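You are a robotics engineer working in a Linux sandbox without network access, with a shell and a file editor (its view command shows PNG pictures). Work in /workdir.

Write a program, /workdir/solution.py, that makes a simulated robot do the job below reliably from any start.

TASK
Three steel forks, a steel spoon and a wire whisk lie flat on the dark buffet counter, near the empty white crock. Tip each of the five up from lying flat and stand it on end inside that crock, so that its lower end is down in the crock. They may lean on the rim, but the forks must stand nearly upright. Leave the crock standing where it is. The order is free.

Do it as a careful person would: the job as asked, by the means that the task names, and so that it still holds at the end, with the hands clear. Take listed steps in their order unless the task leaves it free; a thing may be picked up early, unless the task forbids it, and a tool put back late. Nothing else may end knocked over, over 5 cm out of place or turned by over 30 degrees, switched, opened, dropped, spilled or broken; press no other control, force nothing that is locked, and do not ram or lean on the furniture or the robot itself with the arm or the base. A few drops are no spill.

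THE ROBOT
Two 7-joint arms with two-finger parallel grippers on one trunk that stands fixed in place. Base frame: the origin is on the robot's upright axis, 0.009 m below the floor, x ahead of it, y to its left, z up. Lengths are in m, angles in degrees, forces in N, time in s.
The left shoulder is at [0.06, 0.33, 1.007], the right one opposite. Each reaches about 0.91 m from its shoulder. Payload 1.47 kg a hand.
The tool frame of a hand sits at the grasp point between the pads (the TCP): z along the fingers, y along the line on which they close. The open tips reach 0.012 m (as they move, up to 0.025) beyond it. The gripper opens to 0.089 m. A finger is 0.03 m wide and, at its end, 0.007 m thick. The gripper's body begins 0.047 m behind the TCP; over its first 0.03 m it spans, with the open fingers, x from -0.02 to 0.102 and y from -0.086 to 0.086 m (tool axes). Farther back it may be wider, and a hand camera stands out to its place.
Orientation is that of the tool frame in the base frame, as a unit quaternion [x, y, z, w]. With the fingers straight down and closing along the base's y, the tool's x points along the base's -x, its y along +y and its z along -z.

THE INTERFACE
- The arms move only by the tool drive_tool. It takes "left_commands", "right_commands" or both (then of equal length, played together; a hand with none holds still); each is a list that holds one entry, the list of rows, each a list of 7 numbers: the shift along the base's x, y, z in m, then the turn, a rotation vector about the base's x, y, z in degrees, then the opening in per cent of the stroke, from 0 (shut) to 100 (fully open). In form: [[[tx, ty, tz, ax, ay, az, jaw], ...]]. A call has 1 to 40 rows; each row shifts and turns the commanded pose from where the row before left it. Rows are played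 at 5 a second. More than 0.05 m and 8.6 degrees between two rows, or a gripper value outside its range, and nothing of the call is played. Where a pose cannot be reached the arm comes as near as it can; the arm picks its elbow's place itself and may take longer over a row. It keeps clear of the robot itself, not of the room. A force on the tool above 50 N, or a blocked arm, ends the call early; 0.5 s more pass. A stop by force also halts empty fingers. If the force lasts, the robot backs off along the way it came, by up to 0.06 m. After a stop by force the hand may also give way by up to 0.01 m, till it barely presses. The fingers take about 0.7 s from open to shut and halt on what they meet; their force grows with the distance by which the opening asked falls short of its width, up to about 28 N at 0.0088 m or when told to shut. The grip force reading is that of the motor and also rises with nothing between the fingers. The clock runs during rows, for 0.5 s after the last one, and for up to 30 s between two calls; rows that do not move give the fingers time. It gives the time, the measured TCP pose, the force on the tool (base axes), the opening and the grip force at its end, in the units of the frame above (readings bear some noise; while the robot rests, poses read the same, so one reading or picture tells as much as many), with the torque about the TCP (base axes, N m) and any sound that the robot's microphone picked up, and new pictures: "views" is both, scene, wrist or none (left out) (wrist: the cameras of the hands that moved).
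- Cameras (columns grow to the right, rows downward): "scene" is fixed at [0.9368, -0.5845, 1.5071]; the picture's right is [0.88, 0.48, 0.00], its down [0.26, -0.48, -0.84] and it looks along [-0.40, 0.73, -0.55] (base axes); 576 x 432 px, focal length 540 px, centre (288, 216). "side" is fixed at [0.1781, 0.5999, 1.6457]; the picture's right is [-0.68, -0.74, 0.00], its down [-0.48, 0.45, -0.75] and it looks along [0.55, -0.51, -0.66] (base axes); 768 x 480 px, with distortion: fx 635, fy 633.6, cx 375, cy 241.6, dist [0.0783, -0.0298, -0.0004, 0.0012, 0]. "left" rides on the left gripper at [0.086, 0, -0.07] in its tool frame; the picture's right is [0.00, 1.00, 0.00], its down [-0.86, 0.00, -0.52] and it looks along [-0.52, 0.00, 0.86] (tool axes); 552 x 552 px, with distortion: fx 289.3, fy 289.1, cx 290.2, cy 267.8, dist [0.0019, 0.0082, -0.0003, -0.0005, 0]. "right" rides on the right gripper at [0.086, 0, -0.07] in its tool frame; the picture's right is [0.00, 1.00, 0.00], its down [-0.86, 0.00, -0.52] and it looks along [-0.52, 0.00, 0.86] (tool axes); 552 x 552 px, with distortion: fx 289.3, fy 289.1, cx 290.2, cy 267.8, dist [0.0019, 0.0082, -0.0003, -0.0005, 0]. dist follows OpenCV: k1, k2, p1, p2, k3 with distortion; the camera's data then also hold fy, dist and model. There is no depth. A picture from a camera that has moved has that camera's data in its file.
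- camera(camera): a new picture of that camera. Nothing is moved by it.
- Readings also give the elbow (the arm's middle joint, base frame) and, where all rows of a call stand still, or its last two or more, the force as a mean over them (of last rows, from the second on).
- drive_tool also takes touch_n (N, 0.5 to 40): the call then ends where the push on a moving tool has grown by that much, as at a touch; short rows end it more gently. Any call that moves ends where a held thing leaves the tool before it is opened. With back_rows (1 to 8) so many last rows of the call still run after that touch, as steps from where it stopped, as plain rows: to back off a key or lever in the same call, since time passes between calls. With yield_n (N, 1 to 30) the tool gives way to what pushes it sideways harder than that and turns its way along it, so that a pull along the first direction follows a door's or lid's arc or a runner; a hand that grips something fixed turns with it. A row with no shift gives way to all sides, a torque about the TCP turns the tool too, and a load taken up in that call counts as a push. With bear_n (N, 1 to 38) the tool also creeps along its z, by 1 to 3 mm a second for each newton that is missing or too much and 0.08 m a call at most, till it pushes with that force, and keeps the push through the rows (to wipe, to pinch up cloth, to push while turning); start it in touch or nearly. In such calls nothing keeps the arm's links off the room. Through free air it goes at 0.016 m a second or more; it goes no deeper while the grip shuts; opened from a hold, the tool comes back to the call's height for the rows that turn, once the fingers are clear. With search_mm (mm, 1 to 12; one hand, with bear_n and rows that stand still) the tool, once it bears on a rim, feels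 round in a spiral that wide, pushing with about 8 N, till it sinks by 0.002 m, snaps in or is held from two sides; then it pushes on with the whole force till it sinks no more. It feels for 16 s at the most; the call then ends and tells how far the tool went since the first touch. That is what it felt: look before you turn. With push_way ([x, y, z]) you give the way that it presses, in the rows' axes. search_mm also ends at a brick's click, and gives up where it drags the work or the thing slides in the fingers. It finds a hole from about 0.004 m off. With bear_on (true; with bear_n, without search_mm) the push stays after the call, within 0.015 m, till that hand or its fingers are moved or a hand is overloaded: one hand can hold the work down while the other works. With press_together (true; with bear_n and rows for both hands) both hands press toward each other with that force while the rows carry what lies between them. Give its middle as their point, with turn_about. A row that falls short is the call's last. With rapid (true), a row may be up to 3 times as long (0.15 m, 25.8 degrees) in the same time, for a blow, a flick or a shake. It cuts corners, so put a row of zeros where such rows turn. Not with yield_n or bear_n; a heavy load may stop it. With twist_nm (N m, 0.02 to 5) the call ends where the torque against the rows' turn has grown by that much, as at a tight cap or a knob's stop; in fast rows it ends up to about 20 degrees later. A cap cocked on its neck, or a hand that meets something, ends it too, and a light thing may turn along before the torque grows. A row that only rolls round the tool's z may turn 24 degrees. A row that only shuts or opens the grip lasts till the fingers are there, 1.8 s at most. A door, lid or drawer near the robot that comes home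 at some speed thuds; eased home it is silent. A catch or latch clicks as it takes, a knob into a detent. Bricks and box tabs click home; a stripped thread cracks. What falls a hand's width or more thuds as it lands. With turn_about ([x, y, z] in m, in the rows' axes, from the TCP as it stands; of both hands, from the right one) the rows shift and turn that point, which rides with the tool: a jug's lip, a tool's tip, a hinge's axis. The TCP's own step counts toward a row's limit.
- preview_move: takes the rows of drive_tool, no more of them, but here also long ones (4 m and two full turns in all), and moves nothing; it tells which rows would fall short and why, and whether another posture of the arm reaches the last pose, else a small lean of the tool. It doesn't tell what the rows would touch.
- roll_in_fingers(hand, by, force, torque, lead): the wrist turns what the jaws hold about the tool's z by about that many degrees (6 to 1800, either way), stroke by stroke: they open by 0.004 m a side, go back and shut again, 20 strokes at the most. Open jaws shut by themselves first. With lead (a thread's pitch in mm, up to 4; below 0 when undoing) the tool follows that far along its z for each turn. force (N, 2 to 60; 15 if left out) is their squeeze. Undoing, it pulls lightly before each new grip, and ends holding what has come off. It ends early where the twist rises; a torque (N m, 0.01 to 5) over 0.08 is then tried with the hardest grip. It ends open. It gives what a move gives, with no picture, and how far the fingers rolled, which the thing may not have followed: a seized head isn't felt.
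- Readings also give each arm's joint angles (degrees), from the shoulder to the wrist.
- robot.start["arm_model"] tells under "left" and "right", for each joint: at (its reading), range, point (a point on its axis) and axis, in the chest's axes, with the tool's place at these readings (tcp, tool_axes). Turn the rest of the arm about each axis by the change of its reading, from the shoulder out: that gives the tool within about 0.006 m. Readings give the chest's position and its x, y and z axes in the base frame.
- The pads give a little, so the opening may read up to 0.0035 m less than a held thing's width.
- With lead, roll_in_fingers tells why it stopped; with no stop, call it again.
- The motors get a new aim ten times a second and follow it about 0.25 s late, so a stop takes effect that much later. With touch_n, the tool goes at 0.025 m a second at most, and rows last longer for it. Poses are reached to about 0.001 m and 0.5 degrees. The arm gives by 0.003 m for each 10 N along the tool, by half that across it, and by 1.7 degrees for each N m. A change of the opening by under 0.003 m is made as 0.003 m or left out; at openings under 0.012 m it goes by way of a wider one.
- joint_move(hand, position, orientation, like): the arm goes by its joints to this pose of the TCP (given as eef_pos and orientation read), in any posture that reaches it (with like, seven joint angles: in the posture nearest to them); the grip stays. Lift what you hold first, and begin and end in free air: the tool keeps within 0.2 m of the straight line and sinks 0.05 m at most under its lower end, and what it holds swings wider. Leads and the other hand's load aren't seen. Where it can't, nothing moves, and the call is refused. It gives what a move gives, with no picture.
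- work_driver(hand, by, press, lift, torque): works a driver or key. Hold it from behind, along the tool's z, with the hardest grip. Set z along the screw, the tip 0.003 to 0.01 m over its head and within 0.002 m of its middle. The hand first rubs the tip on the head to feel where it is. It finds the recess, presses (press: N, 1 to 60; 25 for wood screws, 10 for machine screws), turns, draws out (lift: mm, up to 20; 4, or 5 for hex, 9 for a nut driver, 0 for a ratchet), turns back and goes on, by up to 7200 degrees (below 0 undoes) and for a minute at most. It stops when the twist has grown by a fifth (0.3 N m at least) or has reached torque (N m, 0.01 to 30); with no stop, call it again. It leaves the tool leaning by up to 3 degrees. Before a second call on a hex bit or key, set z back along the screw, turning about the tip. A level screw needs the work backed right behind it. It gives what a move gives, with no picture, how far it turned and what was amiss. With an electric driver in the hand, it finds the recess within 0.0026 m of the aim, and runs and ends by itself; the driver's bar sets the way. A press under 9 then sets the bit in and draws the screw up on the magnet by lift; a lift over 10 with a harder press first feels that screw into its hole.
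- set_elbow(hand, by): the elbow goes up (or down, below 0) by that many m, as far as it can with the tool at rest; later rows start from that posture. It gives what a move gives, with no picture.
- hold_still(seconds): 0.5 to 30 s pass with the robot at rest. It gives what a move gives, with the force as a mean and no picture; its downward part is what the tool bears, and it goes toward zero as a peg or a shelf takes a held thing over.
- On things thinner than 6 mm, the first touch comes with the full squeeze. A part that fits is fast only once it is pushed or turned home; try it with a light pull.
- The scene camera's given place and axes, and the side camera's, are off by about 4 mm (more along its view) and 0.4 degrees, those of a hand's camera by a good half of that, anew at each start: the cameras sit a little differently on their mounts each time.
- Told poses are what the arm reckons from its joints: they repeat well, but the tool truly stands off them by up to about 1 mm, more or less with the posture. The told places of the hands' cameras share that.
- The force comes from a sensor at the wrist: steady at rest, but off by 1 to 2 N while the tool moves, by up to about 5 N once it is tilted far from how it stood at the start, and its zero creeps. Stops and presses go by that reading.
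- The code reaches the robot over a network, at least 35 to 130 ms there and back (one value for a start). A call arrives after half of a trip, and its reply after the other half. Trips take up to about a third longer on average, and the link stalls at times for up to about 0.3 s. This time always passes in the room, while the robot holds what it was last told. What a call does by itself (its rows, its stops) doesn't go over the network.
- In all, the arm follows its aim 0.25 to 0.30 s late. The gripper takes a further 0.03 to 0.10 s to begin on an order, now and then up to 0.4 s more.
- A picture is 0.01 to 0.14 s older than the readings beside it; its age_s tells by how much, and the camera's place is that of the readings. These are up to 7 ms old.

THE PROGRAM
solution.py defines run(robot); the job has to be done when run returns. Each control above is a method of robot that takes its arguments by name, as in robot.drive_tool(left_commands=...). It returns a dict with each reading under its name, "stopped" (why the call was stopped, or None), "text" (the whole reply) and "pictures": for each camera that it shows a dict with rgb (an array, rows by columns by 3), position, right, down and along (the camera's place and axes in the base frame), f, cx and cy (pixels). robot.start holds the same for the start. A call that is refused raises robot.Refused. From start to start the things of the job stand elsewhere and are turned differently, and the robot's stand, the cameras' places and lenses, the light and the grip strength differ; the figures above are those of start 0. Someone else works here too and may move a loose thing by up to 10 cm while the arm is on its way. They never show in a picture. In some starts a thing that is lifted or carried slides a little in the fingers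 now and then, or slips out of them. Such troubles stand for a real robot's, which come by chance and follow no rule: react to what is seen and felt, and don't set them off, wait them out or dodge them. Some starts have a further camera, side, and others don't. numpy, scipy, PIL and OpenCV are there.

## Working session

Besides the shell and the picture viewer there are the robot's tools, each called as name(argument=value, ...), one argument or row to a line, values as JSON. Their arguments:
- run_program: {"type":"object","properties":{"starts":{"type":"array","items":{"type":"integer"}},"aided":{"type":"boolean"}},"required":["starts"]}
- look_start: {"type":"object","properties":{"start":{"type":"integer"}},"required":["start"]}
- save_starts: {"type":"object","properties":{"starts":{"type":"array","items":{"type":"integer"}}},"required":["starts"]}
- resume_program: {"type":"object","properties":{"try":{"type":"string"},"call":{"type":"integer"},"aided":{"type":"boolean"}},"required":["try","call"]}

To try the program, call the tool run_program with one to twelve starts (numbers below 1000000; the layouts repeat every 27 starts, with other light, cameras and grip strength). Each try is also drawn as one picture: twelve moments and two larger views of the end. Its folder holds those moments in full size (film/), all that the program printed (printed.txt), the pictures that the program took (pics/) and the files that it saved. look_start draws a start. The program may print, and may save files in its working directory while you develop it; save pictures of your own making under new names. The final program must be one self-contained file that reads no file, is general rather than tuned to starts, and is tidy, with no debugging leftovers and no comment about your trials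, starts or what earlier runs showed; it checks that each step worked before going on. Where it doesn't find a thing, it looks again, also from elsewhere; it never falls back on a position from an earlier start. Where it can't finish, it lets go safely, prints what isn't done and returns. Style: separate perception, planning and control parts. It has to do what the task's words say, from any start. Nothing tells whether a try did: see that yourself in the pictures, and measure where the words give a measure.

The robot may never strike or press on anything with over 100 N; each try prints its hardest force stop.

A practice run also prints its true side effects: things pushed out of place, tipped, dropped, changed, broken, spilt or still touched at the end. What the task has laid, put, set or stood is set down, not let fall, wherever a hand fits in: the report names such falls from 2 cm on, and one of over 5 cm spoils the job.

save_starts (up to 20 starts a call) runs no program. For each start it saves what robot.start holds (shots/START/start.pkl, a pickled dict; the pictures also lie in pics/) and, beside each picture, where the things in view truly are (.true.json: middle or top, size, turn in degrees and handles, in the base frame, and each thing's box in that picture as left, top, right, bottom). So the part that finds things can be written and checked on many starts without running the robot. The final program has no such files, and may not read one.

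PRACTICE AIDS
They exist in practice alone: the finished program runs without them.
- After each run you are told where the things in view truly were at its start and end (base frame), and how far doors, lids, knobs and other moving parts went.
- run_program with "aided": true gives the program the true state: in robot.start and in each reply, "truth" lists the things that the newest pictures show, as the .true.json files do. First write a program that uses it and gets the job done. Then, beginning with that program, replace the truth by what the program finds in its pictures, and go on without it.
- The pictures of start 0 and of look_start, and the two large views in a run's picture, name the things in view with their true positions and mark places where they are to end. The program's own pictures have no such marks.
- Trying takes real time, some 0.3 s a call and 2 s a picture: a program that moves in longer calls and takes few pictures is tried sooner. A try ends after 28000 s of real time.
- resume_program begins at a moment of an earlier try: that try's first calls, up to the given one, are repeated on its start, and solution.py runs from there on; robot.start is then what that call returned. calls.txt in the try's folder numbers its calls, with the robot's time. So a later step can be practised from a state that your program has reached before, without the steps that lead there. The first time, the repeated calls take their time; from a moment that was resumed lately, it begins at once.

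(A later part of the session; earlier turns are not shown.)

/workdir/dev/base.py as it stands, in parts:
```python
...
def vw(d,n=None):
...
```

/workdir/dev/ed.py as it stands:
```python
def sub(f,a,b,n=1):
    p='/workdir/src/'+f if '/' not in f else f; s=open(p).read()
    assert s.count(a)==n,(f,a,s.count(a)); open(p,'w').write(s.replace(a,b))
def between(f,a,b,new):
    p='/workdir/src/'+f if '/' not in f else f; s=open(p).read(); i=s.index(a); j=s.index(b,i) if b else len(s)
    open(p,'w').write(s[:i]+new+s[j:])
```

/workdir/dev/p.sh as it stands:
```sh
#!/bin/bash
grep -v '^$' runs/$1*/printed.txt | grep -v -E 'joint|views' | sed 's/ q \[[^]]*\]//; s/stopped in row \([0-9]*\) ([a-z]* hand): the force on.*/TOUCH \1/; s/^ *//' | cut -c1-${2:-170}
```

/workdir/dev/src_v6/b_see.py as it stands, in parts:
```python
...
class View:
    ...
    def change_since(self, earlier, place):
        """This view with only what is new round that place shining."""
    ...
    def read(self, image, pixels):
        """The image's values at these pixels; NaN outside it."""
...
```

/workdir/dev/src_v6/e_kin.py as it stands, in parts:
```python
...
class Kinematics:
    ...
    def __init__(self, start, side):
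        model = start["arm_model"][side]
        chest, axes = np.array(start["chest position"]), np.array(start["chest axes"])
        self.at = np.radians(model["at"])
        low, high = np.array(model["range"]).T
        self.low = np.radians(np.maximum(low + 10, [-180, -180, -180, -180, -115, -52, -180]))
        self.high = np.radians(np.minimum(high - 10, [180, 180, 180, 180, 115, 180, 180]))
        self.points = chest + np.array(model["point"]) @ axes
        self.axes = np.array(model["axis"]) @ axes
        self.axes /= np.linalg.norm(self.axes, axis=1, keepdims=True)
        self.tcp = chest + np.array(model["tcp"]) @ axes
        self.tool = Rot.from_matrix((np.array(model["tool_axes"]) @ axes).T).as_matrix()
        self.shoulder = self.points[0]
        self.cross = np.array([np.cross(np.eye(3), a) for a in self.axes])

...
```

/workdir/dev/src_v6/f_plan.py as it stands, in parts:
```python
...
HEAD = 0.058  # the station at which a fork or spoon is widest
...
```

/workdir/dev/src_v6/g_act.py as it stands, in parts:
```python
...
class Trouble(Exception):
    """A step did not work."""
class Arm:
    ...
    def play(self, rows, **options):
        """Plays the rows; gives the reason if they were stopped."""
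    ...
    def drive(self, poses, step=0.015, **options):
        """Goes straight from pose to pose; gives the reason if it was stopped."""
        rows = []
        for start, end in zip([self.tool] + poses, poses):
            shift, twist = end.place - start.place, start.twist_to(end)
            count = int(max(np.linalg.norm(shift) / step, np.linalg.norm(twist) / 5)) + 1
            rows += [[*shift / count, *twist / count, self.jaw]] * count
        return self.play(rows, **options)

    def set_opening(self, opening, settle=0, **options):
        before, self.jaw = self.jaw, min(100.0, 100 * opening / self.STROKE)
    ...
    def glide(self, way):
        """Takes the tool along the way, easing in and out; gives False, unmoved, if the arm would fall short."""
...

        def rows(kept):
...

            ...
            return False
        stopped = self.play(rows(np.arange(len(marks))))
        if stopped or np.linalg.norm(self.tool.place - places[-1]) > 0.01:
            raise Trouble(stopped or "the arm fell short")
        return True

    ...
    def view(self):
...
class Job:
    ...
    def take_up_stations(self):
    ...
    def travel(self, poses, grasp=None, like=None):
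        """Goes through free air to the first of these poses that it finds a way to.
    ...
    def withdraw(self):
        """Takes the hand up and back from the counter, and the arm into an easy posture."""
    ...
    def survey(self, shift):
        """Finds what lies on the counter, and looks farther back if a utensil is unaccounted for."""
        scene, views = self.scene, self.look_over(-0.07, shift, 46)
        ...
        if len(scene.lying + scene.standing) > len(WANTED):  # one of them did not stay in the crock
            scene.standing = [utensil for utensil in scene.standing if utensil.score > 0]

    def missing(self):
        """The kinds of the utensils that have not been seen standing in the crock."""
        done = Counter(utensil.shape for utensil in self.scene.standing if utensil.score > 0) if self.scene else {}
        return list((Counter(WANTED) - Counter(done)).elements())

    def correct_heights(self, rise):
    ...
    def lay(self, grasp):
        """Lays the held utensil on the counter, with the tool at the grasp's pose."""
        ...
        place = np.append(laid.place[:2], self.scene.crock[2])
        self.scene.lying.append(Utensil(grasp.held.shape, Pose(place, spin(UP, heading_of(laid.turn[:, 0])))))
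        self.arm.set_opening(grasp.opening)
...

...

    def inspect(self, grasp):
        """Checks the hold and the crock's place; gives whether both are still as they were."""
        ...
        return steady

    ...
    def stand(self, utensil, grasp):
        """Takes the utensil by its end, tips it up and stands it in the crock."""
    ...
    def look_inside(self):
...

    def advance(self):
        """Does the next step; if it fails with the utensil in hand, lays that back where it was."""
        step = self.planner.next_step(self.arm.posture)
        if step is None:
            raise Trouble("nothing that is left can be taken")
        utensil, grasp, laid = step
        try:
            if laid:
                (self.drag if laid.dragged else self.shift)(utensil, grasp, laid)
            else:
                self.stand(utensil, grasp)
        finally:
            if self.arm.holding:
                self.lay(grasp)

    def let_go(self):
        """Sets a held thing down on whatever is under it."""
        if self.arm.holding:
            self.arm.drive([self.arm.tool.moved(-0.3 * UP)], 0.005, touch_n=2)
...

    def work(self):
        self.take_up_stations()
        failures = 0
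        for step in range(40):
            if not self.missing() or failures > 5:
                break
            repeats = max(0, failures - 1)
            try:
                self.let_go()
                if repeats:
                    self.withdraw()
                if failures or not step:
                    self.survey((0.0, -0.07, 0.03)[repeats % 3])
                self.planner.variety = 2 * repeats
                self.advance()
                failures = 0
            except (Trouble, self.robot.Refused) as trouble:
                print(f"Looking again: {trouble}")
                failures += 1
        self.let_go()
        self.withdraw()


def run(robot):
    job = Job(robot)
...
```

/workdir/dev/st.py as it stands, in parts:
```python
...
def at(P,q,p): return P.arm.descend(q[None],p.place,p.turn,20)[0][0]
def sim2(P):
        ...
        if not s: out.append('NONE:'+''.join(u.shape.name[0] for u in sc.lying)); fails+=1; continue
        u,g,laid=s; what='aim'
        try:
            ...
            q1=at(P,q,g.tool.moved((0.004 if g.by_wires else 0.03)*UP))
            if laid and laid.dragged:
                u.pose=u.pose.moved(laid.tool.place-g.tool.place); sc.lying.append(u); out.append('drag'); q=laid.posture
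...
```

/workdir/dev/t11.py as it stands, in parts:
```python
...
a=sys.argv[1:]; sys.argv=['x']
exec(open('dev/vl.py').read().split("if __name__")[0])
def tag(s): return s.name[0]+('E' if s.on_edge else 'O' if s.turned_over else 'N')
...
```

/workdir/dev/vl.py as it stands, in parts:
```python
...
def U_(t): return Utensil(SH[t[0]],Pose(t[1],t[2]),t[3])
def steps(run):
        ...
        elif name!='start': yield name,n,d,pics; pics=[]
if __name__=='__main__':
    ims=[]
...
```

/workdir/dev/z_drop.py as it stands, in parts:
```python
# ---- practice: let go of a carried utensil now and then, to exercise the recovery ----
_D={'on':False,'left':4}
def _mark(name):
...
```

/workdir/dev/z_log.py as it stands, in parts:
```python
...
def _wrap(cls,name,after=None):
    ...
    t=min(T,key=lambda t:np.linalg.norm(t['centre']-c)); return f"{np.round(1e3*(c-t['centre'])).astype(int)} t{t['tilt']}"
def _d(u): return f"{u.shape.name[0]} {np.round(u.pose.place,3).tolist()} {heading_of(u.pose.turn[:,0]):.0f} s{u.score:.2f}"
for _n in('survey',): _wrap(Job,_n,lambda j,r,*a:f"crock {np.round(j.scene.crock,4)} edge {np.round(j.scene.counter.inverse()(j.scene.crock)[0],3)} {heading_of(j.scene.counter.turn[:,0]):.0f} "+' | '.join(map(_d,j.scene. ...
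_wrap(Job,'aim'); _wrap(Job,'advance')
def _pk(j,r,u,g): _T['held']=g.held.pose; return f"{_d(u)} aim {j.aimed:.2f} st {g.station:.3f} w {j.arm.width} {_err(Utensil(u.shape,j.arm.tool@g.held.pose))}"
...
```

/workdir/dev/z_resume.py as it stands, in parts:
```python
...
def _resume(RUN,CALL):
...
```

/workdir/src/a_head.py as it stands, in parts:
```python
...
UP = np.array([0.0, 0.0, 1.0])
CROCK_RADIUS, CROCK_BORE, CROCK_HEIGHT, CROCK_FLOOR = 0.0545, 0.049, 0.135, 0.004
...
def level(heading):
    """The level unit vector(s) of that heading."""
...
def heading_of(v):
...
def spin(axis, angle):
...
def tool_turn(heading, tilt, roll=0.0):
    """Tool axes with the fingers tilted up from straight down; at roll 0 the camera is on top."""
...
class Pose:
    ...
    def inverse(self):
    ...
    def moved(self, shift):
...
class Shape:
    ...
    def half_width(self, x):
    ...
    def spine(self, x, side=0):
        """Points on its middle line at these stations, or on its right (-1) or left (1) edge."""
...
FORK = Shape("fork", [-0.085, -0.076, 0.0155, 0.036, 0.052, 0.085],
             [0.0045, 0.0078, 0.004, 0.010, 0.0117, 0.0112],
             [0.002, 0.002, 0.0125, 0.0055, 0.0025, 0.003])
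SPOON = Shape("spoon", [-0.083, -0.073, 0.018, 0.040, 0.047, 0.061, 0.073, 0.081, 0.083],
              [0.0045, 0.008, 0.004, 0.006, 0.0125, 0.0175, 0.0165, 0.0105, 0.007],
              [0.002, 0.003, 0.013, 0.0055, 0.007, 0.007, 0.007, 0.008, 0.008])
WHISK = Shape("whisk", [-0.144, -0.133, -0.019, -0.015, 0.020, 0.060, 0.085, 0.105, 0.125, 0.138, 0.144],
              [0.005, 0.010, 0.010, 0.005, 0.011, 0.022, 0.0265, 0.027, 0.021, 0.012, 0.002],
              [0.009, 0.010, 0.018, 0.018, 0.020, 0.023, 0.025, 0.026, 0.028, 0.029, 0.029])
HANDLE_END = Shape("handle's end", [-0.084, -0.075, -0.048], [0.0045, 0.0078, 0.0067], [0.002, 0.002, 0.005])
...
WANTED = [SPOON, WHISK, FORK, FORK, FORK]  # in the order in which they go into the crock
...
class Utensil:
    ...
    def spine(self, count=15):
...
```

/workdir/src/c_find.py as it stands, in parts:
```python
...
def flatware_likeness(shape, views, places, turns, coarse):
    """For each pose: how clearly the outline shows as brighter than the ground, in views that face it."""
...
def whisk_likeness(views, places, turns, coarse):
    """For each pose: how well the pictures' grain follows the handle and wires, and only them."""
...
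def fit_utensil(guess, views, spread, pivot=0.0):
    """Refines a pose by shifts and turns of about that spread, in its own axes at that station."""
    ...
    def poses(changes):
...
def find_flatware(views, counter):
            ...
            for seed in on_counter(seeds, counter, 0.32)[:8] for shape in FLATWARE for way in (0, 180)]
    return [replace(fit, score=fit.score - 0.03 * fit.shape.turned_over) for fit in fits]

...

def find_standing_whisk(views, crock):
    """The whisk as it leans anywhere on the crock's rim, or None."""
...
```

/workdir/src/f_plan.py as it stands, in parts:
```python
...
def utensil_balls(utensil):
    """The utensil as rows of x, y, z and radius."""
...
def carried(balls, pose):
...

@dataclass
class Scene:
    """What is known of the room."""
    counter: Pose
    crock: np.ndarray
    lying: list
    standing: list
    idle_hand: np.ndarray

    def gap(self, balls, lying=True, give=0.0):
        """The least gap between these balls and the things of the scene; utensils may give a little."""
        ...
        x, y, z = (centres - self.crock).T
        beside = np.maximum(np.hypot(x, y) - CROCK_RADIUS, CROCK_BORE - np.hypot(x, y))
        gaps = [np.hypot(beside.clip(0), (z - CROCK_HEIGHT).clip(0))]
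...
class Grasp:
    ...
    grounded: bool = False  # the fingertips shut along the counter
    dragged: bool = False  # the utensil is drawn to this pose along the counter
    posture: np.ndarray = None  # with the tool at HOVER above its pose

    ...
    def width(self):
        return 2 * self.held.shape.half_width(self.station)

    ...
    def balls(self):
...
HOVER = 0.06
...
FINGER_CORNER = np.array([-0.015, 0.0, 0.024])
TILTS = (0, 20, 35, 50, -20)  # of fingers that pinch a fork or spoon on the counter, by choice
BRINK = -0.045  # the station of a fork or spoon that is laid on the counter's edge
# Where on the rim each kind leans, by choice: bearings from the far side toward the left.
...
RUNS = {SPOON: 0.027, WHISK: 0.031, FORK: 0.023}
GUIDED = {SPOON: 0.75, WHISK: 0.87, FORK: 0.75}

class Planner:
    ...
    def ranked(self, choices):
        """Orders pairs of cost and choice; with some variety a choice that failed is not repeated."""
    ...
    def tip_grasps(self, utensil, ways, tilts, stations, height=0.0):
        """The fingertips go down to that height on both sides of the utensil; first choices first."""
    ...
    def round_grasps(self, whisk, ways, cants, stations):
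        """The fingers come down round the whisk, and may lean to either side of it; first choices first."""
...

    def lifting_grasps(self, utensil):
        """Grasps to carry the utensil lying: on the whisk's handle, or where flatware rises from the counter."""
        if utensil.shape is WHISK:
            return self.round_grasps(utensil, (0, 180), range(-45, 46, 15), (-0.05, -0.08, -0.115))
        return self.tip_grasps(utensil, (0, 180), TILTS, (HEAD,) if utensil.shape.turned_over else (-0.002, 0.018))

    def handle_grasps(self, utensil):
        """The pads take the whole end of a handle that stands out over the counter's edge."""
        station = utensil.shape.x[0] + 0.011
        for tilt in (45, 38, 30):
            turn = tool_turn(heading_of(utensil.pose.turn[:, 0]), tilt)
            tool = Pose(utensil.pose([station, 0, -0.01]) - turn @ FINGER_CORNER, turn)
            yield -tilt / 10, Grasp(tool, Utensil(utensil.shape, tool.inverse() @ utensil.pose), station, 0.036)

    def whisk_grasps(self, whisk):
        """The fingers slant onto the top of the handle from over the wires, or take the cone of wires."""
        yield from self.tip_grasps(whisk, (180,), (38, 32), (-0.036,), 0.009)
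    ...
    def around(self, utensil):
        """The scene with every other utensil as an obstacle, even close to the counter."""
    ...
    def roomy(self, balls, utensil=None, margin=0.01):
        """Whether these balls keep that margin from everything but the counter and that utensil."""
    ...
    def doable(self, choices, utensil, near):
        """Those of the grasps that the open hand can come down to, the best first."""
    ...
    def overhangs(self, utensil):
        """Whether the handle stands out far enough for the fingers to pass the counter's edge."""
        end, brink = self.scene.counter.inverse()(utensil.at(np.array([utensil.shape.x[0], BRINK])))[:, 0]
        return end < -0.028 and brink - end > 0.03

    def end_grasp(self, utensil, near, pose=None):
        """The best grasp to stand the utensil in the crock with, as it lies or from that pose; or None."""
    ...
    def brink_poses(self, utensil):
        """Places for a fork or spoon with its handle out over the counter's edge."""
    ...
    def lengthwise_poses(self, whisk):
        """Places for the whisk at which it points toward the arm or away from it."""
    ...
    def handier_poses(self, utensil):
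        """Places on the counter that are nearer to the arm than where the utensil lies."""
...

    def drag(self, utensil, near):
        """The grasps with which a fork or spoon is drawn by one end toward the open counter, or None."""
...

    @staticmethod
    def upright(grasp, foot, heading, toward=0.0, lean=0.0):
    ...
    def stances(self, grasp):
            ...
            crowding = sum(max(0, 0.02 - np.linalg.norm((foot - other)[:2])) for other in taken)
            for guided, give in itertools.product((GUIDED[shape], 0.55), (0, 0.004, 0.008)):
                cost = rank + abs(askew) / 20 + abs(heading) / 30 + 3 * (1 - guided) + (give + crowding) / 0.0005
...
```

```bash
cd /workdir && cat > /tmp/e3.py <<'E'
exec(open('/workdir/dev/ed.py').read())
sub('c_find.py','0.03 * fit.shape.turned_over','0.04 * fit.shape.turned_over')
between('c_find.py','def find_standing_whisk',None,'''def leaning_poses(shape, crock):
    """Places and turns with the utensil's foot on the crock's floor and its shaft anywhere on the rim."""
    bearing, lean = np.mgrid[0:360:4.0, 6:36:3.0].reshape(2, -1)
    turns = spin(UP, bearing) @ spin([0, 1, 0], lean + (-86 if shape is WHISK else 90))
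    reach = CROCK_BORE - shape.half_width(0) - CROCK_HEIGHT * np.tan(np.radians(lean))
    return crock + CROCK_FLOOR * UP + reach[:, None] * level(bearing) - turns @ shape.spine(shape.foot), turns


def find_standing_whisk(views, crock):
    """The whisk as it leans anywhere on the crock's rim, or None."""
    places, turns = leaning_poses(WHISK, crock)
    seen = max((fit_utensil(Utensil(WHISK, Pose(places[i], turns[i])), views, np.array([0.002, 0.006, 0.006, 0, 4, 4]))
                for i in np.argsort(-whisk_likeness(views, places, turns, True))[:3]), key=lambda whisk: whisk.score)
    return seen if seen.score > 0.38 else None


def find_standing_flatware(expected, views, earlier):
    """The fork or spoon, if a new handle's end shows over the rim where that pose puts it; else None."""
    station = np.mean(HANDLE_END.x)
    changes = [view.change_since(before, expected.at(station)) for view, before in zip(views, earlier)]
    score = fit_utensil(Utensil(HANDLE_END, expected.pose @ expected.shape.face), changes, np.array([0.003, 0.006, 0.006, 15, 3, 3]), station).score
    return replace(expected, score=score) if score > 0.55 else None
''')
sub('e_kin.py','[-180, -180, -180, -180, -115, -52, -180]','[-180, -180, -180, 30, -115, -52, -180]')
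sub('f_plan.py','np.hypot(x, y) - CROCK_RADIUS, CROCK_BORE','np.hypot(x, y) - CROCK_RADIUS - 0.004, CROCK_BORE')
sub('f_plan.py','''    dragged: bool = False  # the utensil is drawn to this pose along the counter
''','')
between('f_plan.py','    def lifting_grasps','    def handle_grasps','''    def lifting_grasps(self, utensil):
        """Grasps to carry the utensil lying: on the whisk's handle, or where flatware rises from the counter."""
        if utensil.shape is WHISK:
            return self.round_grasps(utensil, (0, 180), range(-45, 46, 15), (-0.05, -0.08, -0.115))
        stations = (0.018, HEAD, -0.002) if utensil.shape.turned_over else (-0.002, 0.018)
        return self.tip_grasps(utensil, (0, 180), (0, 20, 35, 50, -20), () if utensil.shape.on_edge else stations)

    def pressing_grasps(self, utensil):
        """The shut fingers press on a fork or spoon with the edge of their tips."""
        for (rank, station), veer, tilt in itertools.product(enumerate((-0.06, -0.025, HEAD)), range(-90, 91, 30), (10, 30, 50)):
            spot, turn = utensil.pose(utensil.shape.spine(station) * [1, 1, 0]), tool_turn(self.outward + veer, tilt)
            tool = Pose(spot - turn @ FINGER_CORNER, turn)
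            if self.scene.counter.inverse()(spot)[0] > 0.015:
                yield rank + abs(veer) / 60 + tilt / 30, Grasp(tool, Utensil(utensil.shape, tool.inverse() @ utensil.pose), station, 0.0)

''')
sub('f_plan.py','TILTS = (0, 20, 35, 50, -20)  # of fingers that pinch a fork or spoon on the counter, by choice\n','')
sub('f_plan.py','''        """Whether the handle stands out far enough for the fingers to pass the counter's edge."""''','''        """Whether the handle lies flat and stands out far enough for the fingers to pass the counter's edge."""''')
sub('f_plan.py','return end < -0.028 and brink - end > 0.03','return end < -0.028 and brink - end > 0.03 and not utensil.shape.on_edge')
between('f_plan.py','    def drag(','    @staticmethod','''    def standing_step(self, utensil, near):
        """Takes the utensil from where it lies into the crock, if that can be done."""
        grasp = self.end_grasp(utensil, near)
        return grasp and Step("stand", utensil, grasp)

    def shifting_step(self, utensil, near):
        """Lays the utensil where its end is easier to take, if that can be done."""
        grasps = list(itertools.islice(self.doable(self.lifting_grasps(utensil), utensil, near), 6))
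        ready = self.lengthwise_poses(utensil) if utensil.shape is WHISK else self.brink_poses(utensil)
        for choices, final in ((ready, True), (self.handier_poses(utensil), False)):
            for pose in self.ranked(choices):
                if not self.roomy(utensil_balls(Utensil(utensil.shape, pose)), utensil, 0.02):
                    continue
                for grasp in grasps:
                    laid = replace(grasp, tool=pose @ grasp.held.pose.inverse())
                    if any(self.doable([(0, laid)], utensil, grasp.posture)):
                        if not final or self.end_grasp(utensil, laid.posture, pose):
                            return Step("shift", utensil, grasp, laid)
                        break
        return None

    def sliding_step(self, utensil, near):
        """Presses a fork or spoon flat and slides it toward the open counter, if that can be done."""
        counter, others = self.scene.counter, self.around(utensil)
        least = min(0.003, others.gap(utensil_balls(utensil), False) - 0.001)
        ways = level(heading_of(counter([0.1, 0.05, 0]) - utensil.pose.place) + np.array([0, 35, -35, 70, -70, 105, -105]))
        for grasp in self.doable(self.pressing_grasps(utensil), utensil, near):
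            for shift in np.vstack([0.06 * ways, 0.02 * ways]):
                swept = np.vstack([carried(grasp.balls(), grasp.tool.moved(part)) for part in np.linspace(0, shift, 7)])
                laid = replace(grasp, tool=grasp.tool.moved(shift))
                if (counter.inverse()(utensil.pose.place + shift)[0] > 0.04 and others.gap(swept, False) > least
                        and any(self.doable([(0, laid)], utensil, grasp.posture))):
                    return Step("slide", utensil, grasp, laid)
        return None

    def next_step(self, near):
        """A step for the kind of utensil that is due, or one that makes room for it; or None."""
        lying = self.ranked((WANTED.index(u.shape) * 5 - self.overhangs(u), u) for u in self.scene.lying)
        due = [u for u in lying if u.shape == lying[0].shape]
        inland = [u for u in lying if u.shape is not WHISK and not self.overhangs(u)]
        for plan, utensils in self.ranked([(0, (self.standing_step, due)), (4, (self.shifting_step, due + inland)),
                                           (5, (self.sliding_step, inland)), (9, (self.standing_step, lying)),
                                           (10, (self.shifting_step, lying))]):
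            for utensil in dict.fromkeys(utensils):
                step = plan(utensil, near)
                if step:
                    return step
        return None

''')
sub('f_plan.py','''@dataclass
class Insertion:''','''@dataclass
class Step:
    action: str  # "stand", "shift" or "slide"
    utensil: Utensil
    grasp: Grasp
    laid: Grasp = None  # the same grasp where the utensil is left on the counter


@dataclass
class Insertion:''')
sub('f_plan.py','''        return 2 * self.held.shape.half_width(self.station)''','''        return min(self.opening, 2 * self.held.shape.half_width(self.station))''')
sub('f_plan.py','GUIDED = {SPOON: 0.75, WHISK: 0.87, FORK: 0.75}','GUIDED = {SPOON: (0.75, 0.55), WHISK: (0.87, 0.72, 0.55), FORK: (0.75, 0.55)}')
sub('f_plan.py','itertools.product((GUIDED[shape], 0.55), (0, 0.004, 0.008))','itertools.product(GUIDED[shape], (0, 0.004, 0.008))')

sub('g_act.py','''        """Goes straight from pose to pose; gives the reason if it was stopped."""''','''        """Goes straight from pose to pose; gives the reason if it does not get there."""''')
sub('g_act.py','''        return self.play(rows, **options)

    def set_opening''','''        return self.play(rows, **options) or self.shortfall(poses[-1].place)

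    def shortfall(self, place):
        return "the arm fell short" if np.linalg.norm(self.tool.place - place) > 0.01 else None

    def set_opening''')
sub('g_act.py','''        stopped = self.play(rows(np.arange(len(marks))))
        if stopped or np.linalg.norm(self.tool.place - places[-1]) > 0.01:
            raise Trouble(stopped or "the arm fell short")
''','''        stopped = self.play(rows(np.arange(len(marks)))) or self.shortfall(places[-1])
        if stopped:
            raise Trouble(stopped)
''')
between('g_act.py','    def drag(','    def inspect','''    def slide(self, grasp, laid):
        """Comes down on a fork or spoon with shut fingers and draws it along under a light push."""
        self.arm.set_opening(0)
        self.travel([grasp.tool.moved(HOVER * UP)], like=grasp.posture)
        if not self.arm.drive([grasp.tool.moved(0.028 * UP)], touch_n=4):
            self.arm.drive([grasp.tool.moved(-0.01 * UP)], 0.002, touch_n=2.5)
            self.arm.drive([self.arm.tool.moved(laid.tool.place - grasp.tool.place)], 0.004, bear_n=3, push_way=[0, 0, -1])
        self.arm.drive([self.arm.tool.moved(HOVER * UP)])

''')
between('g_act.py','    def advance(','    def let_go','''    def advance(self):
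        """Does the next step; if it fails with the utensil in hand, lays that back where it was."""
        step = self.planner.next_step(self.arm.posture)
        if step is None:
            raise Trouble("nothing that is left can be taken")
        try:
            if step.action == "stand":
                self.stand(step.utensil, step.grasp)
            elif step.action == "shift":
                self.shift(step.utensil, step.grasp, step.laid)
            else:
                self.slide(step.grasp, step.laid)
        finally:
            if self.arm.holding:
                self.lay(step.grasp)
        return step

''')
between('g_act.py','    def work(','def run(','''    def work(self):
        self.take_up_stations()
        failures, unsure = 0, True
        for _ in range(50):
            if not self.missing() or failures > 6:
                break
            repeats = max(0, failures - 1)
            try:
                self.let_go()
                if repeats:
                    self.withdraw()
                if failures or unsure:
                    self.survey((0.0, -0.07, 0.03)[repeats % 3])
                self.planner.variety = 2 * repeats
                step = self.advance()
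                failures, unsure = 0, step.action == "slide" or (step.action == "shift" and step.utensil.score < 0.7)
            except (Trouble, self.robot.Refused) as trouble:
                print(f"Looking again: {trouble}")
                failures += 1
        self.let_go()
        self.withdraw()


''')
sub('g_act.py','Pose(place, spin(UP, heading_of(laid.turn[:, 0])))))','Pose(place, spin(UP, heading_of(laid.turn[:, 0]))), 1.0))')
E
python3 /tmp/e3.py; python3 - <<'E'
s=open('/workdir/dev/st.py').read()
s=s.replace("u,g,laid=s;","u,g,laid=s.utensil,s.grasp,s.laid;").replace("if laid and laid.dragged:","if s.action=='slide':")
open('/workdir/dev/st.py','w').write(s)
E
export OMP_NUM_THREADS=1 OPENBLAS_NUM_THREADS=1; (timeout 550 python3 dev/st.py $(seq 0 2 26) > /tmp/a.txt & timeout 550 python3 dev/st.py $(seq 1 2 26) > /tmp/b.txt; wait); cat /tmp/a.txt /tmp/b.txt
```

```text
0  s S C0 f F f F f F
2  s S C0 f F f F f F
4  f s S C-16 F f F f F
6  s S W f F f F f F
8  s S C-8 f F f F f F
10  s S W f F f F f F
12  s S C0 f F f F f F
14  s S C0 f F f F f F
16  s S C0 f F f F f F
18  s S C0 f F f F f F
20  s S W f F f F f F
22  s S C0 f F f F f F
24  s S C0 f F f F f F
26  s S C0 f F f F f F
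1  s S W f F f F f F
3  s S C0 f F f F f F
5  s S W f F f F f F
7  s S C0 f F f F f F
9  s S C0 f F f F f F
11  s S C0 f F f F f F
13  s S C0 f F f F f F
15  s S C0 f F f F<q3 51> f F
17  s S W f F f F f F
19  s S C0 f F f F f F
21  s S W f F f F f F
23  s S C0 f F f F f F
25  s S W f F f F f F
```

```bash
cd /workdir && cat > /tmp/e4.py <<'E'
exec(open('/workdir/dev/ed.py').read())
sub('f_plan.py','''        """Presses a fork or spoon flat and slides it toward the open counter, if that can be done."""
''','''        """Presses a fork or spoon that is hard to lift flat, and slides it toward the open counter."""
        if not self.variety and any(self.doable(self.lifting_grasps(utensil), utensil, near)):
            return None
''')
E
python3 /tmp/e4.py; cat > dev/t13.py <<'E'
import sys
a=sys.argv[1:]; sys.argv=['x']
exec(open('dev/vl.py').read().split("if __name__")[0])
for run in a:
  earlier=None; out=[]
  for name,n,d,pics in steps(run):
    if name=='survey' and earlier is None: earlier=[vw(p) for p in pics[8:10]]
    if name=='survey' and len(pics)==7: earlier=[vw(p) for p in pics[-2:]]
    if name!='confirm' or len(pics)<2: continue
    views=[vw(p) for p in pics[-2:]]; e=U_(d['standing'][-1]); crock=d['crock']; st=np.mean(HANDLE_END.x)
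    changes=[v.change_since(b,crock+0.15*UP) for v,b in zip(views,earlier)]; earlier=views
    S=np.array([0.003,0.006,0.006,15,3,3])
    s0=fit_utensil(Utensil(HANDLE_END,e.pose),changes,S,st).score
    places,turns=leaning_poses(FORK,crock)
    g=max((fit_utensil(Utensil(HANDLE_END,Pose(places[i],turns[i])),changes,S,st) for i in np.argsort(-flatware_likeness(HANDLE_END,changes,places,turns,True))[:3]),key=lambda u:u.score)
    T=[t for t in d['truth'] or [] if t['name']==e.shape.name]
    tl=min(T,key=lambda t:np.linalg.norm(t['centre']-e.pose.place))['tilt'] if T else ''
    out.append(f"{e.shape.name[0]}{tl}:{100*s0:.0f}/{100*g.score:.0f} d{1e3*np.linalg.norm(g.at(st)-e.at(st)):.0f} l{np.degrees(np.arccos(-g.pose.turn[2,0])):.0f}")
  print(run,' | '.join(out),flush=True)
E
export OMP_NUM_THREADS=1 OPENBLAS_NUM_THREADS=1; python3 dev/t13.py $(ls runs | grep -E '^0(29|39)')
```

```text
029_start1000 s:89/95 d6 l3 | w:72/78 d79 l37 | f:73/86 d12 l10 | f:81/87 d22 l34 | f:89/84 d37 l21
029_start1001 s:90/97 d4 l5 | w:74/88 d85 l36 | f:80/80 d5 l8 | f:92/93 d6 l10 | f:74/77 d21 l13
029_start1002 s:93/96 d7 l3 | w:53/75 d55 l27 | f:88/90 d9 l16 | f:86/94 d3 l16 | f:87/59 d34 l25
029_start1003 s:89/99 d3 l6 | w:78/79 d88 l32 | f:79/81 d16 l13 | f:70/77 d86 l5 | f:95/96 d9 l19
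029_start1004 s:90/97 d5 l5 | w:66/77 d86 l25 | f:77/79 d12 l11 | f:90/90 d6 l9 | f:86/78 d18 l14
029_start1005 s:89/98 d6 l6 | w:71/72 d112 l13 | f:76/75 d92 l7 | f:92/92 d4 l7
029_start1006 s:90/97 d6 l5 | w:68/87 d102 l8 | f:75/71 d6 l5 | f:87/86 d4 l9 | f:41/69 d16 l10
029_start1007 s:89/95 d3 l6 | w:76/86 d88 l24 | f:89/89 d2 l8 | f:71/89 d17 l12
029_start1008 s:91/96 d7 l5 | w:68/83 d102 l15 | f:80/80 d3 l7 | f:87/91 d23 l31 | f:91/89 d7 l7
029_start1020 s:91/95 d3 l4 | w:67/95 d91 l17 | f:77/83 d11 l10 | f:71/85 d19 l14
039_start1030 s174:67/93 d11 l6
039_start1031 s81:90/95 d4 l6 | w76:71/75 d111 l15 | f99:82/80 d68 l7 | f99:85/87 d2 l13 | f99:91/91 d3 l8
039_start1032 s62:9/72 d87 l36 | w78:67/86 d89 l24 | f98:89/90 d11 l12 | f116:58/76 d19 l27 | f113:77/85 d21 l27
039_start1034 s81:89/94 d7 l3 | f99:79/96 d101 l11 | f64:72/80 d27 l14 | f89:61/91 d50 l14
039_start1035 s82:84/87 d8 l10 | w84:64/76 d97 l33 | f99:79/68 d51 l35 | f100:87/87 d12 l21
039_start1047 s82:89/98 d4 l3 | w75:71/82 d97 l11 | f100:95/95 d9 l10 | f101:88/89 d20 l25
```

```bash
cd /workdir && cat > /tmp/e5.py <<'E'
exec(open('/workdir/dev/ed.py').read())
sub('g_act.py','''        """Finds what lies on the counter, and looks farther back if a utensil is unaccounted for."""''','''        """Finds what lies on the counter; looks farther back and into the crock for what is unaccounted for."""''')
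sub('g_act.py','''            scene.standing = [utensil for utensil in scene.standing if utensil.score > 0]
''','''            scene.standing = [utensil for utensil in scene.standing if utensil.score > 0]
        if WHISK in self.missing() and all(utensil.shape is not WHISK for utensil in scene.lying):
            self.look_inside()
            whisk = find_standing_whisk(self.inside, scene.crock)
            if whisk:
                scene.standing = [utensil for utensil in scene.standing if utensil.shape is not WHISK] + [whisk]
''')
E
python3 /tmp/e5.py; cat dev/z_resume.py dev/b.sh; cat > dev/t14.py <<'E'
import sys
a=sys.argv[1:]; sys.argv=['x']
exec(open('dev/vl.py').read().split("if __name__")[0])
exec(open('src/c_find.py').read().replace('return seen if seen.score > 0.38 else None','return seen'))
for run in a:
  out=[]
  for name,n,d,pics in steps(run):
    if name=='survey' and not out and len(pics)==10: out.append('empty %.2f'%find_standing_whisk([vw(p) for p in pics[8:10]],d['crock']).score)
    if name=='confirm' and len(pics)>=2: out.append(d['standing'][-1][0][0]+' %.2f'%find_standing_whisk([vw(p) for p in pics[-2:]],d['crock']).score)
  print(run,*out,flush=True)
E
export OMP_NUM_THREADS=1 OPENBLAS_NUM_THREADS=1; python3 dev/t14.py $(ls runs | grep -E '^0(29|39)')
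```

```text
# ---- resume support: restore what the earlier try knew ----
def _resume(RUN,CALL):
    R=pickle.load(open(f'/workdir/runs/{RUN}/log.pkl','rb')); st=R[0][2]; d=[x for n,c,x in R if n in('advance','survey','map_scene') and c<=CALL][-1]
    SH={'fork':FORK,'spoon':SPOON,'whisk':WHISK}; U=lambda t:Utensil(SH[t[0]],Pose(t[1],t[2]),t[3])
    init=Job.__init__
    def i2(self,robot):
        for k in('arm_model','chest position','chest axes'): robot.start.setdefault(k,st[k])
        init(self,robot)
    Job.__init__=i2
    def stations(self):
        crock=d['crock']; self.arm,self.watcher=sorted(self.arms,key=lambda arm:np.linalg.norm(arm.kinematics.shoulder-crock))
        self.scene=Scene(Pose(*d['counter']),crock,[U(t) for t in d['lying']],[U(t) for t in d['standing']],carried(hand_balls(Arm.STROKE)+[0,0,0,0.04],self.watcher.tool))
        self.planner=Planner(self.arm.kinematics,self.scene); self.sighting,_=fit_crock([self.watcher.view()],crock,0.01); self.touched=True
        self.arm.camera_rise=crock[2]-[x for n,c,x in R if n in('survey','map_scene')][0]['crock'][2]; self.look_inside()
    Job.take_up_stations=stations
#!/bin/bash
cd /workdir; cat src/*.py > solution.py
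if [ "$1" != final ]; then echo "_run=run" >> solution.py; cat dev/z_log.py >> solution.py; fi
python3 -m py_compile solution.py && wc -l solution.py; python3 -m pyflakes solution.py 2>/dev/null
true
029_start1000 empty 0.22 s 0.27 w 0.60 f 0.62 f 0.59 f 0.57
029_start1001 empty 0.24 s 0.29 w 0.66 f 0.66 f 0.63 f 0.62
029_start1002 empty 0.25 s 0.30 w 0.57 f 0.57 f 0.58 f 0.54
029_start1003 empty 0.15 s 0.33 w 0.65 f 0.62 f 0.65 f 0.69
029_start1004 empty 0.27 s 0.32 w 0.69 f 0.68 f 0.67 f 0.63
029_start1005 empty 0.21 s 0.29 w 0.63 f 0.63 f 0.63
029_start1006 empty 0.23 s 0.26 w 0.64 f 0.65 f 0.59 f 0.60
029_start1007 empty 0.30 s 0.27 w 0.64 f 0.66 f 0.63
029_start1008 empty 0.24 s 0.25 w 0.61 f 0.59 f 0.60 f 0.61
029_start1020 empty 0.20 s 0.29 w 0.68 f 0.68 f 0.66
039_start1030 empty 0.16 s 0.21
039_start1031 empty 0.22 s 0.29 w 0.62 f 0.59 f 0.58 f 0.57
039_start1032 empty 0.19 s 0.26 w 0.63 f 0.63 f 0.61 f 0.57
039_start1034 empty 0.23 s 0.21 f 0.77 f 0.65 f 0.61
039_start1035 empty 0.22 s 0.20 w 0.62 f 0.57 f 0.59
039_start1047 empty 0.20 s 0.29 w 0.60 f 0.60 f 0.60
```

```bash
cd /workdir && sed -i 's/seen.score > 0.38 else/seen.score > 0.44 else/' src/c_find.py && python3 - <<'E'
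s=open('/workdir/dev/z_log.py').read()
s=s.replace('''def _d(u): return f"{u.shape.name[0]} {np.round(u.pose.place,3).tolist()} {heading_of(u.pose.turn[:,0]):.0f} s{u.score:.2f}"''','''def _d(u): return f"{u.shape.name[0]} {np.round(u.pose.place,3).tolist()} {heading_of(u.pose.turn[:,0]):.0f} s{u.score:.2f}{'E' if u.shape.on_edge else 'O' if u.shape.turned_over else ''}"''')
s=s.replace("_wrap(Job,'aim');","_wrap(Job,'slide',lambda j,r,g,l:f'{g.held.shape.name} st {g.station} by {np.round(l.tool.place-g.tool.place,3)}'); _wrap(Job,'aim');")
open('/workdir/dev/z_log.py','w').write(s)
E
cat > dev/r.sh <<'E'
#!/bin/bash
cd /workdir; dev/b.sh; cat dev/z_resume.py >> solution.py; echo "_resume('$1',$2)" >> solution.py
E
chmod +x dev/r.sh; dev/r.sh 039_start1047 312
```

```text
1532 solution.py
```

resume_program(
  try="039_start1047",
  call=312,
  aided=true,
)

```text
start 1047: the program ran to its end; ended at 777 s after 78 calls; force stops 0; side effects: none; picture: runs/040_start1047/film.png
truly, at the start (base frame, m): fork middle [0.631, 0.053, 0.861], turned -4.0 degrees; crock top [0.815, 0.11, 0.861], turned -4.0 degrees; fork middle [0.628, 0.132, 0.861], turned 170.0 degrees; fork middle [0.64, 0.236, 0.861], turned 143.0 degrees; spoon middle [0.622, -0.037, 0.861], turned -4.0 degrees; cutlery crock middle [0.815, 0.11, 0.922], turned -4.0 degrees; whisk middle [0.698, 0.393, 0.881], turned 160.0 degrees; serving tongs middle [0.565, -0.317, 0.898], turned -90.0 degrees; bread loaf middle [0.67, -0.243, 0.919], turned -91.0 degrees
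truly, at the end (base frame, m): fork middle [0.79, 0.085, 0.945], turned 39.0 degrees; fork middle [0.776, 0.121, 0.943], turned -23.0 degrees; fork middle [0.804, 0.151, 0.944], turned -83.0 degrees; spoon middle [0.836, 0.077, 0.942], turned 122.0 degrees; cutlery crock middle [0.815, 0.11, 0.922], turned -4.0 degrees; whisk middle [0.847, 0.133, 1.005], turned 26.0 degrees; serving tongs middle [0.565, -0.317, 0.898], turned -90.0 degrees; bread loaf middle [0.657, -0.418, 0.919], turned -91.0 degrees; bread loaf middle [0.67, -0.243, 0.919], turned -91.0 degrees; butter portion middle [0.878, -0.545, 1.201], turned -95.0 degrees; bread board middle [0.614, -0.327, 0.869], turned -90.0 degrees; peanut butter portion middle [0.876, -0.606, 1.202], turned -93.0 degrees
truly, parts that move: milk jug lid turns from 0 (shut) to 85 (open) degrees: -0 at the start, -0 to -0 on the way, -0 at the end; cereal-side toaster cancel button slides from 0 (shut) to 2 (open) mm: -0 at the start, -0 to -0 on the way, -0 at the end; cereal-side toaster browning dial turns from 0 (shut) to 250 (open) degrees: 100 at the start, 100 to 100 on the way, 100 at the end; granola dispenser knob turns from 0 (shut) to 360 (open) degrees: -0 at the start, -0 to -0 on the way, -0 at the end; oat rings dispenser knob turns from 0 (shut) to 360 (open) degrees: -0 at the start, -0 to -0 on the way, -0 at the end; cereal cabinet drawer slides from 0 (shut) to 400 (open) mm: 0 at the start, 0 to 0 on the way, 0 at the end; corn flakes dispenser knob turns from 0 (shut) to 360 (open) degrees: -0 at the start, -0 to -0 on the way, -0 at the end; cereal-side toaster lever slides from 0 (shut) to 76 (open) mm: -0 at the start, -0 to -0 on the way, -0 at the end
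```

```bash
cd /workdir && dev/p.sh 040 150 | head -70; dev/r.sh 039_start1035 345
```

```text
0      > sp [0.836, 0.077, 0.942] y122 t82; fo [0.776, 0.12, 0.943] y-23 t101; wh [0.847, 0.133, 1.005] y26 t75; cu [0.815, 0.11, 0.922] y-4 t0; fo [0
2 drive l {} t 610.6 [0.6646, 0.0815, 1.0773] F [1.3, 0.9, -0.1] w 0.0887  
7 drive l {} t 620.9 [0.6647, 0.0812, 1.0769] F [1.5, 0.8, -0.3] w 0.0887  
# survey crock [0.8186 0.1092 0.8574] edge 0.25 -4 f [0.729, -0.058, 0.857] 139 s0.61E
17 drive l {} t 644.7 [0.4888, -0.0353, 1.0769] F [1.2, 0.8, -0.1] w 0.0  
19 drive l {} t 648.0 [0.695, -0.02, 0.9438] F [-0.3, 0.2, 0.1] w 0.0  
20 drive l {'touch_n': 4} t 649.9 [0.6947, -0.0199, 0.9118] F [-0.2, 0.0, 0.0] w 0.0  
21 drive l {'touch_n': 2.5} t 653.1 [0.695, -0.0208, 0.8902] F [-0.3, 0.3, 0.7] w 0.0  TOUCH 13
0      > fo [0.733, -0.045, 0.863] y142 t171
22 drive l {'bear_n': 3} t 657.0 [0.681, 0.0363, 0.8895] F [0.1, -1.0, 3.0] w 0.0  
0      > fo [0.719, 0.006, 0.863] y138 t172
23 drive l {} t 658.5 [0.6802, 0.0366, 0.9483] F [-0.2, -0.1, -0.2] w 0.0  
0      > fo [0.72, 0.005, 0.86] y138 t174
# slide fork st 0.06 by [-0.015  0.058  0.   ]
24 drive l {} t 660.5 [0.6806, 0.0374, 0.9482] F [-0.1, 0.2, -0.1] w 0.0887  
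# survey crock [0.8186 0.1092 0.8574] edge 0.25 -4 f [0.724, 0.002, 0.857] 138 s0.79O
35 drive l {} t 688.5 [0.4887, -0.0353, 1.0776] F [1.1, 0.8, -0.1] w 0.0444  
37 drive l {} t 692.2 [0.6789, 0.0424, 0.9419] F [-0.5, -0.2, 0.3] w 0.0444  
38 drive l {'touch_n': 5} t 694.1 [0.6785, 0.0426, 0.9102] F [-0.5, 0.0, 0.1] w 0.0444  
40 drive l {'touch_n': 3} t 697.2 [0.6768, 0.0445, 0.8908] F [-0.7, -0.2, 0.3] w 0.0444  
41 drive l {'touch_n': 1.5} t 700.2 [0.677, 0.0444, 0.8803] F [-0.8, -0.1, 0.8] w 0.0444  TOUCH 13
42 drive l {'bear_n': 2} t 702.4 [0.6769, 0.0439, 0.8816] F [-0.5, -1.6, 2.7] w 0.0229  
0      > fo [0.719, 0.005, 0.86] y138 t174
43 drive l {} t 703.6 [0.6772, 0.0446, 0.8848] F [-0.6, 0.2, -0.4] w 0.0229  
0      > fo [0.72, 0.005, 0.863] y138 t174
44 drive l {} t 705.1 [0.6762, 0.044, 0.911] F [-0.6, 0.0, -0.4] w 0.0229  
0      > fo [0.719, 0.004, 0.889] y138 t174
# pick f [0.721, 0.005, 0.857] 138 s0.79O aim 0.73 st 0.060 w 0.0229 [ 1 -1  5] t174
46 drive l {} t 710.0 [0.6705, 0.0531, 0.912] F [-0.4, -0.1, -0.3] w 0.0229  
0      > fo [0.611, 0.056, 0.891] y-3 t175
47 drive l {'touch_n': 2.5} t 712.7 [0.6696, 0.0534, 0.8817] F [-0.8, -0.1, 0.3] w 0.0229  TOUCH 8
0      > fo [0.61, 0.057, 0.861] y-4 t175
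48 drive l {} t 714.1 [0.6696, 0.0534, 0.8817] F [-0.6, 0.0, 0.2] w 0.0447  
0      > fo [0.61, 0.057, 0.86] y-4 t174
49 drive l {} t 715.6 [0.6694, 0.0538, 0.9414] F [-0.9, -0.1, 0.0] w 0.0447  
50 drive l {} t 717.3 [0.6692, 0.0536, 0.9417] F [-0.4, -0.1, 0.1] w 0.0357  
52 drive l {} t 723.6 [0.5297, 0.0629, 0.9347] F [1.0, 0.6, -0.4] w 0.0357  
53 drive l {'touch_n': 5} t 725.4 [0.5294, 0.0622, 0.9051] F [1.0, 0.6, -0.3] w 0.0357  
55 drive l {'touch_n': 3} t 728.2 [0.5322, 0.0628, 0.8748] F [0.9, 0.6, -0.3] w 0.0357  
56 drive l {} t 729.8 [0.5322, 0.0629, 0.8748] F [0.9, 0.7, -0.4] w 0.0168  
57 drive l {} t 731.0 [0.5321, 0.0631, 0.879] F [0.8, 0.6, -0.8] w 0.0168  
0      > fo [0.61, 0.057, 0.864] y-4 t174
58 drive l {} t 732.4 [0.5322, 0.0615, 0.905] F [0.9, 0.6, -0.8] w 0.0168  
0      > fo [0.61, 0.056, 0.89] y-4 t174
# pick f [0.612, 0.058, 0.857] -4 s1.00O aim 0.89 st -0.074 w 0.0168 [2 1 4] t174
60 drive l {} t 739.6 [0.7088, 0.0095, 1.0432] F [0.5, -0.7, 1.5] w 0.0168  
0      > fo [0.711, 0.041, 0.968] y128 t93
0      > fo [0.712, 0.042, 0.968] y128 t93
62 drive l {} t 742.6 [0.7649, 0.089, 1.1671] F [1.0, -0.2, 1.3] w 0.0168  
0      > fo [0.793, 0.097, 1.09] y-21 t85
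0      > fo [0.793, 0.098, 1.09] y-20 t85
# inspect True crock [0. 0. 0] score 0.00 shift [ 0.  0. -0] turn [0. 0. 0] err [-2 -2  1] t85
64 drive l {'touch_n': 2} t 749.5 [0.7816, 0.0784, 1.0354] F [0.9, -0.3, 1.3] w 0.0168  
0      > fo [0.801, 0.092, 0.957] y42 t88
65 drive l {'touch_n': 1.5} t 752.9 [0.7818, 0.0785, 1.0238] F [0.7, -0.3, 1.7] w 0.0168  TOUCH 14
0      > fo [0.802, 0.092, 0.946] y41 t88
66 drive l {} t 753.7 [0.7818, 0.0785, 1.0257] F [0.6, -0.4, 1.4] w 0.0168  
0      > fo [0.802, 0.092, 0.947] y42 t88
67 drive l {'touch_n': 1.2} t 756.1 [0.7677, 0.0703, 1.0224] F [1.0, -0.2, 1.5] w 0.0168  
0      > fo [0.794, 0.088, 0.947] y36 t82; fo [0.776, 0.121, 0.943] y-23 t101
68 drive l {'touch_n': 1.0} t 757.7 [0.7677, 0.0703, 1.021] F [1.1, -0.2, 2.4] w 0.0168  TOUCH 5
0      > fo [0.794, 0.088, 0.946] y36 t82
69 drive l {} t 759.1 [0.7677, 0.0703, 1.0211] F [1.0, -0.2, 2.0] w 0.0244  
0      > fo [0.79, 0.085, 0.945] y39 t79
70 drive l {} t 762.3 [0.6866, 0.0535, 1.0923] F [0.9, 0.2, 1.4] w 0.0244  
71 drive l {} t 763.9 [0.6867, 0.0536, 1.0924] F [1.1, -0.2, 1.8] w 0.0887  
# confirm [-125, 50, 10, 75, 8, 0] dz 0 0.92, [0 0 0] s[ 0 -1  1] t82 | w[ 0 -5  1] t75 | f[ 2 -2  1] t100 | f[2 0 2] t101 | f[-1 -1  1] t79
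All five stand in the crock
1532 solution.py
```

resume_program(
  try="039_start1035",
  call=345,
  aided=true,
)

```text
start 1035: the program ran to its end; ended at 841 s after 104 calls; force stops 0; side effects: none; picture: runs/041_start1035/film.png
truly, at the start (base frame, m): fork middle [0.623, 0.153, 0.849], turned 18.0 degrees; fork middle [0.618, 0.242, 0.849], turned 6.0 degrees; fork middle [0.611, 0.312, 0.849], turned 6.0 degrees; spoon middle [0.697, 0.038, 0.849], turned 4.0 degrees; cutlery crock middle [0.798, 0.261, 0.91], turned 6.0 degrees; whisk middle [0.651, 0.417, 0.869], turned 6.0 degrees
truly, at the end (base frame, m): fork middle [0.786, 0.302, 0.932], turned -55.0 degrees; fork middle [0.786, 0.234, 0.933], turned 49.0 degrees; fork middle [0.764, 0.269, 0.931], turned -6.0 degrees; spoon middle [0.827, 0.234, 0.93], turned 113.0 degrees; cutlery crock middle [0.805, 0.264, 0.91], turned 1.0 degrees; whisk middle [0.843, 0.284, 0.992], turned 56.0 degrees; serving tongs middle [0.624, -0.204, 0.885], turned -80.0 degrees; bread loaf middle [0.732, -0.287, 0.906], turned -81.0 degrees; bread loaf middle [0.715, -0.112, 0.906], turned -81.0 degrees; bread board middle [0.674, -0.204, 0.856], turned -80.0 degrees
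truly, parts that move: milk jug lid turns from 0 (shut) to 85 (open) degrees: -0 at the start, -0 to -0 on the way, -0 at the end; cereal-side toaster cancel button slides from 0 (shut) to 2 (open) mm: -0 at the start, -0 to -0 on the way, -0 at the end; cereal-side toaster browning dial turns from 0 (shut) to 250 (open) degrees: 100 at the start, 100 to 100 on the way, 100 at the end; granola dispenser knob turns from 0 (shut) to 360 (open) degrees: -0 at the start, -0 to -0 on the way, 0 at the end; oat rings dispenser knob turns from 0 (shut) to 360 (open) degrees: -0 at the start, -0 to -0 on the way, -0 at the end; cereal cabinet drawer slides from 0 (shut) to 400 (open) mm: 0 at the start, 0 to 0 on the way, 0 at the end; corn flakes dispenser knob turns from 0 (shut) to 360 (open) degrees: -0 at the start, -0 to -0 on the way, -0 at the end; cereal-side toaster lever slides from 0 (shut) to 76 (open) mm: -0 at the start, -0 to -0 on the way, -0 at the end
```

```bash
cd /workdir && dev/g.sh 041; dev/b.sh; sed -i "s/'left':4/'left':3/; s/<0.3:/<0.22:/" dev/z_drop.py; cat dev/z_drop.py >> solution.py
```

```text
== 041_start1035
sur edge 0.258 6 f0.81E
# slide fork st -0.025 by [-0.06   0.007  0.   ]
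sur edge 0.258 6 f0.74E
# slide fork st -0.025 by [-0.06   0.007  0.   ]
sur edge 0.258 6 f0.84O <-125,50 dz1 0.92 f[-1 1 -2] t78>
All five stand in the crock
1532 solution.py
```

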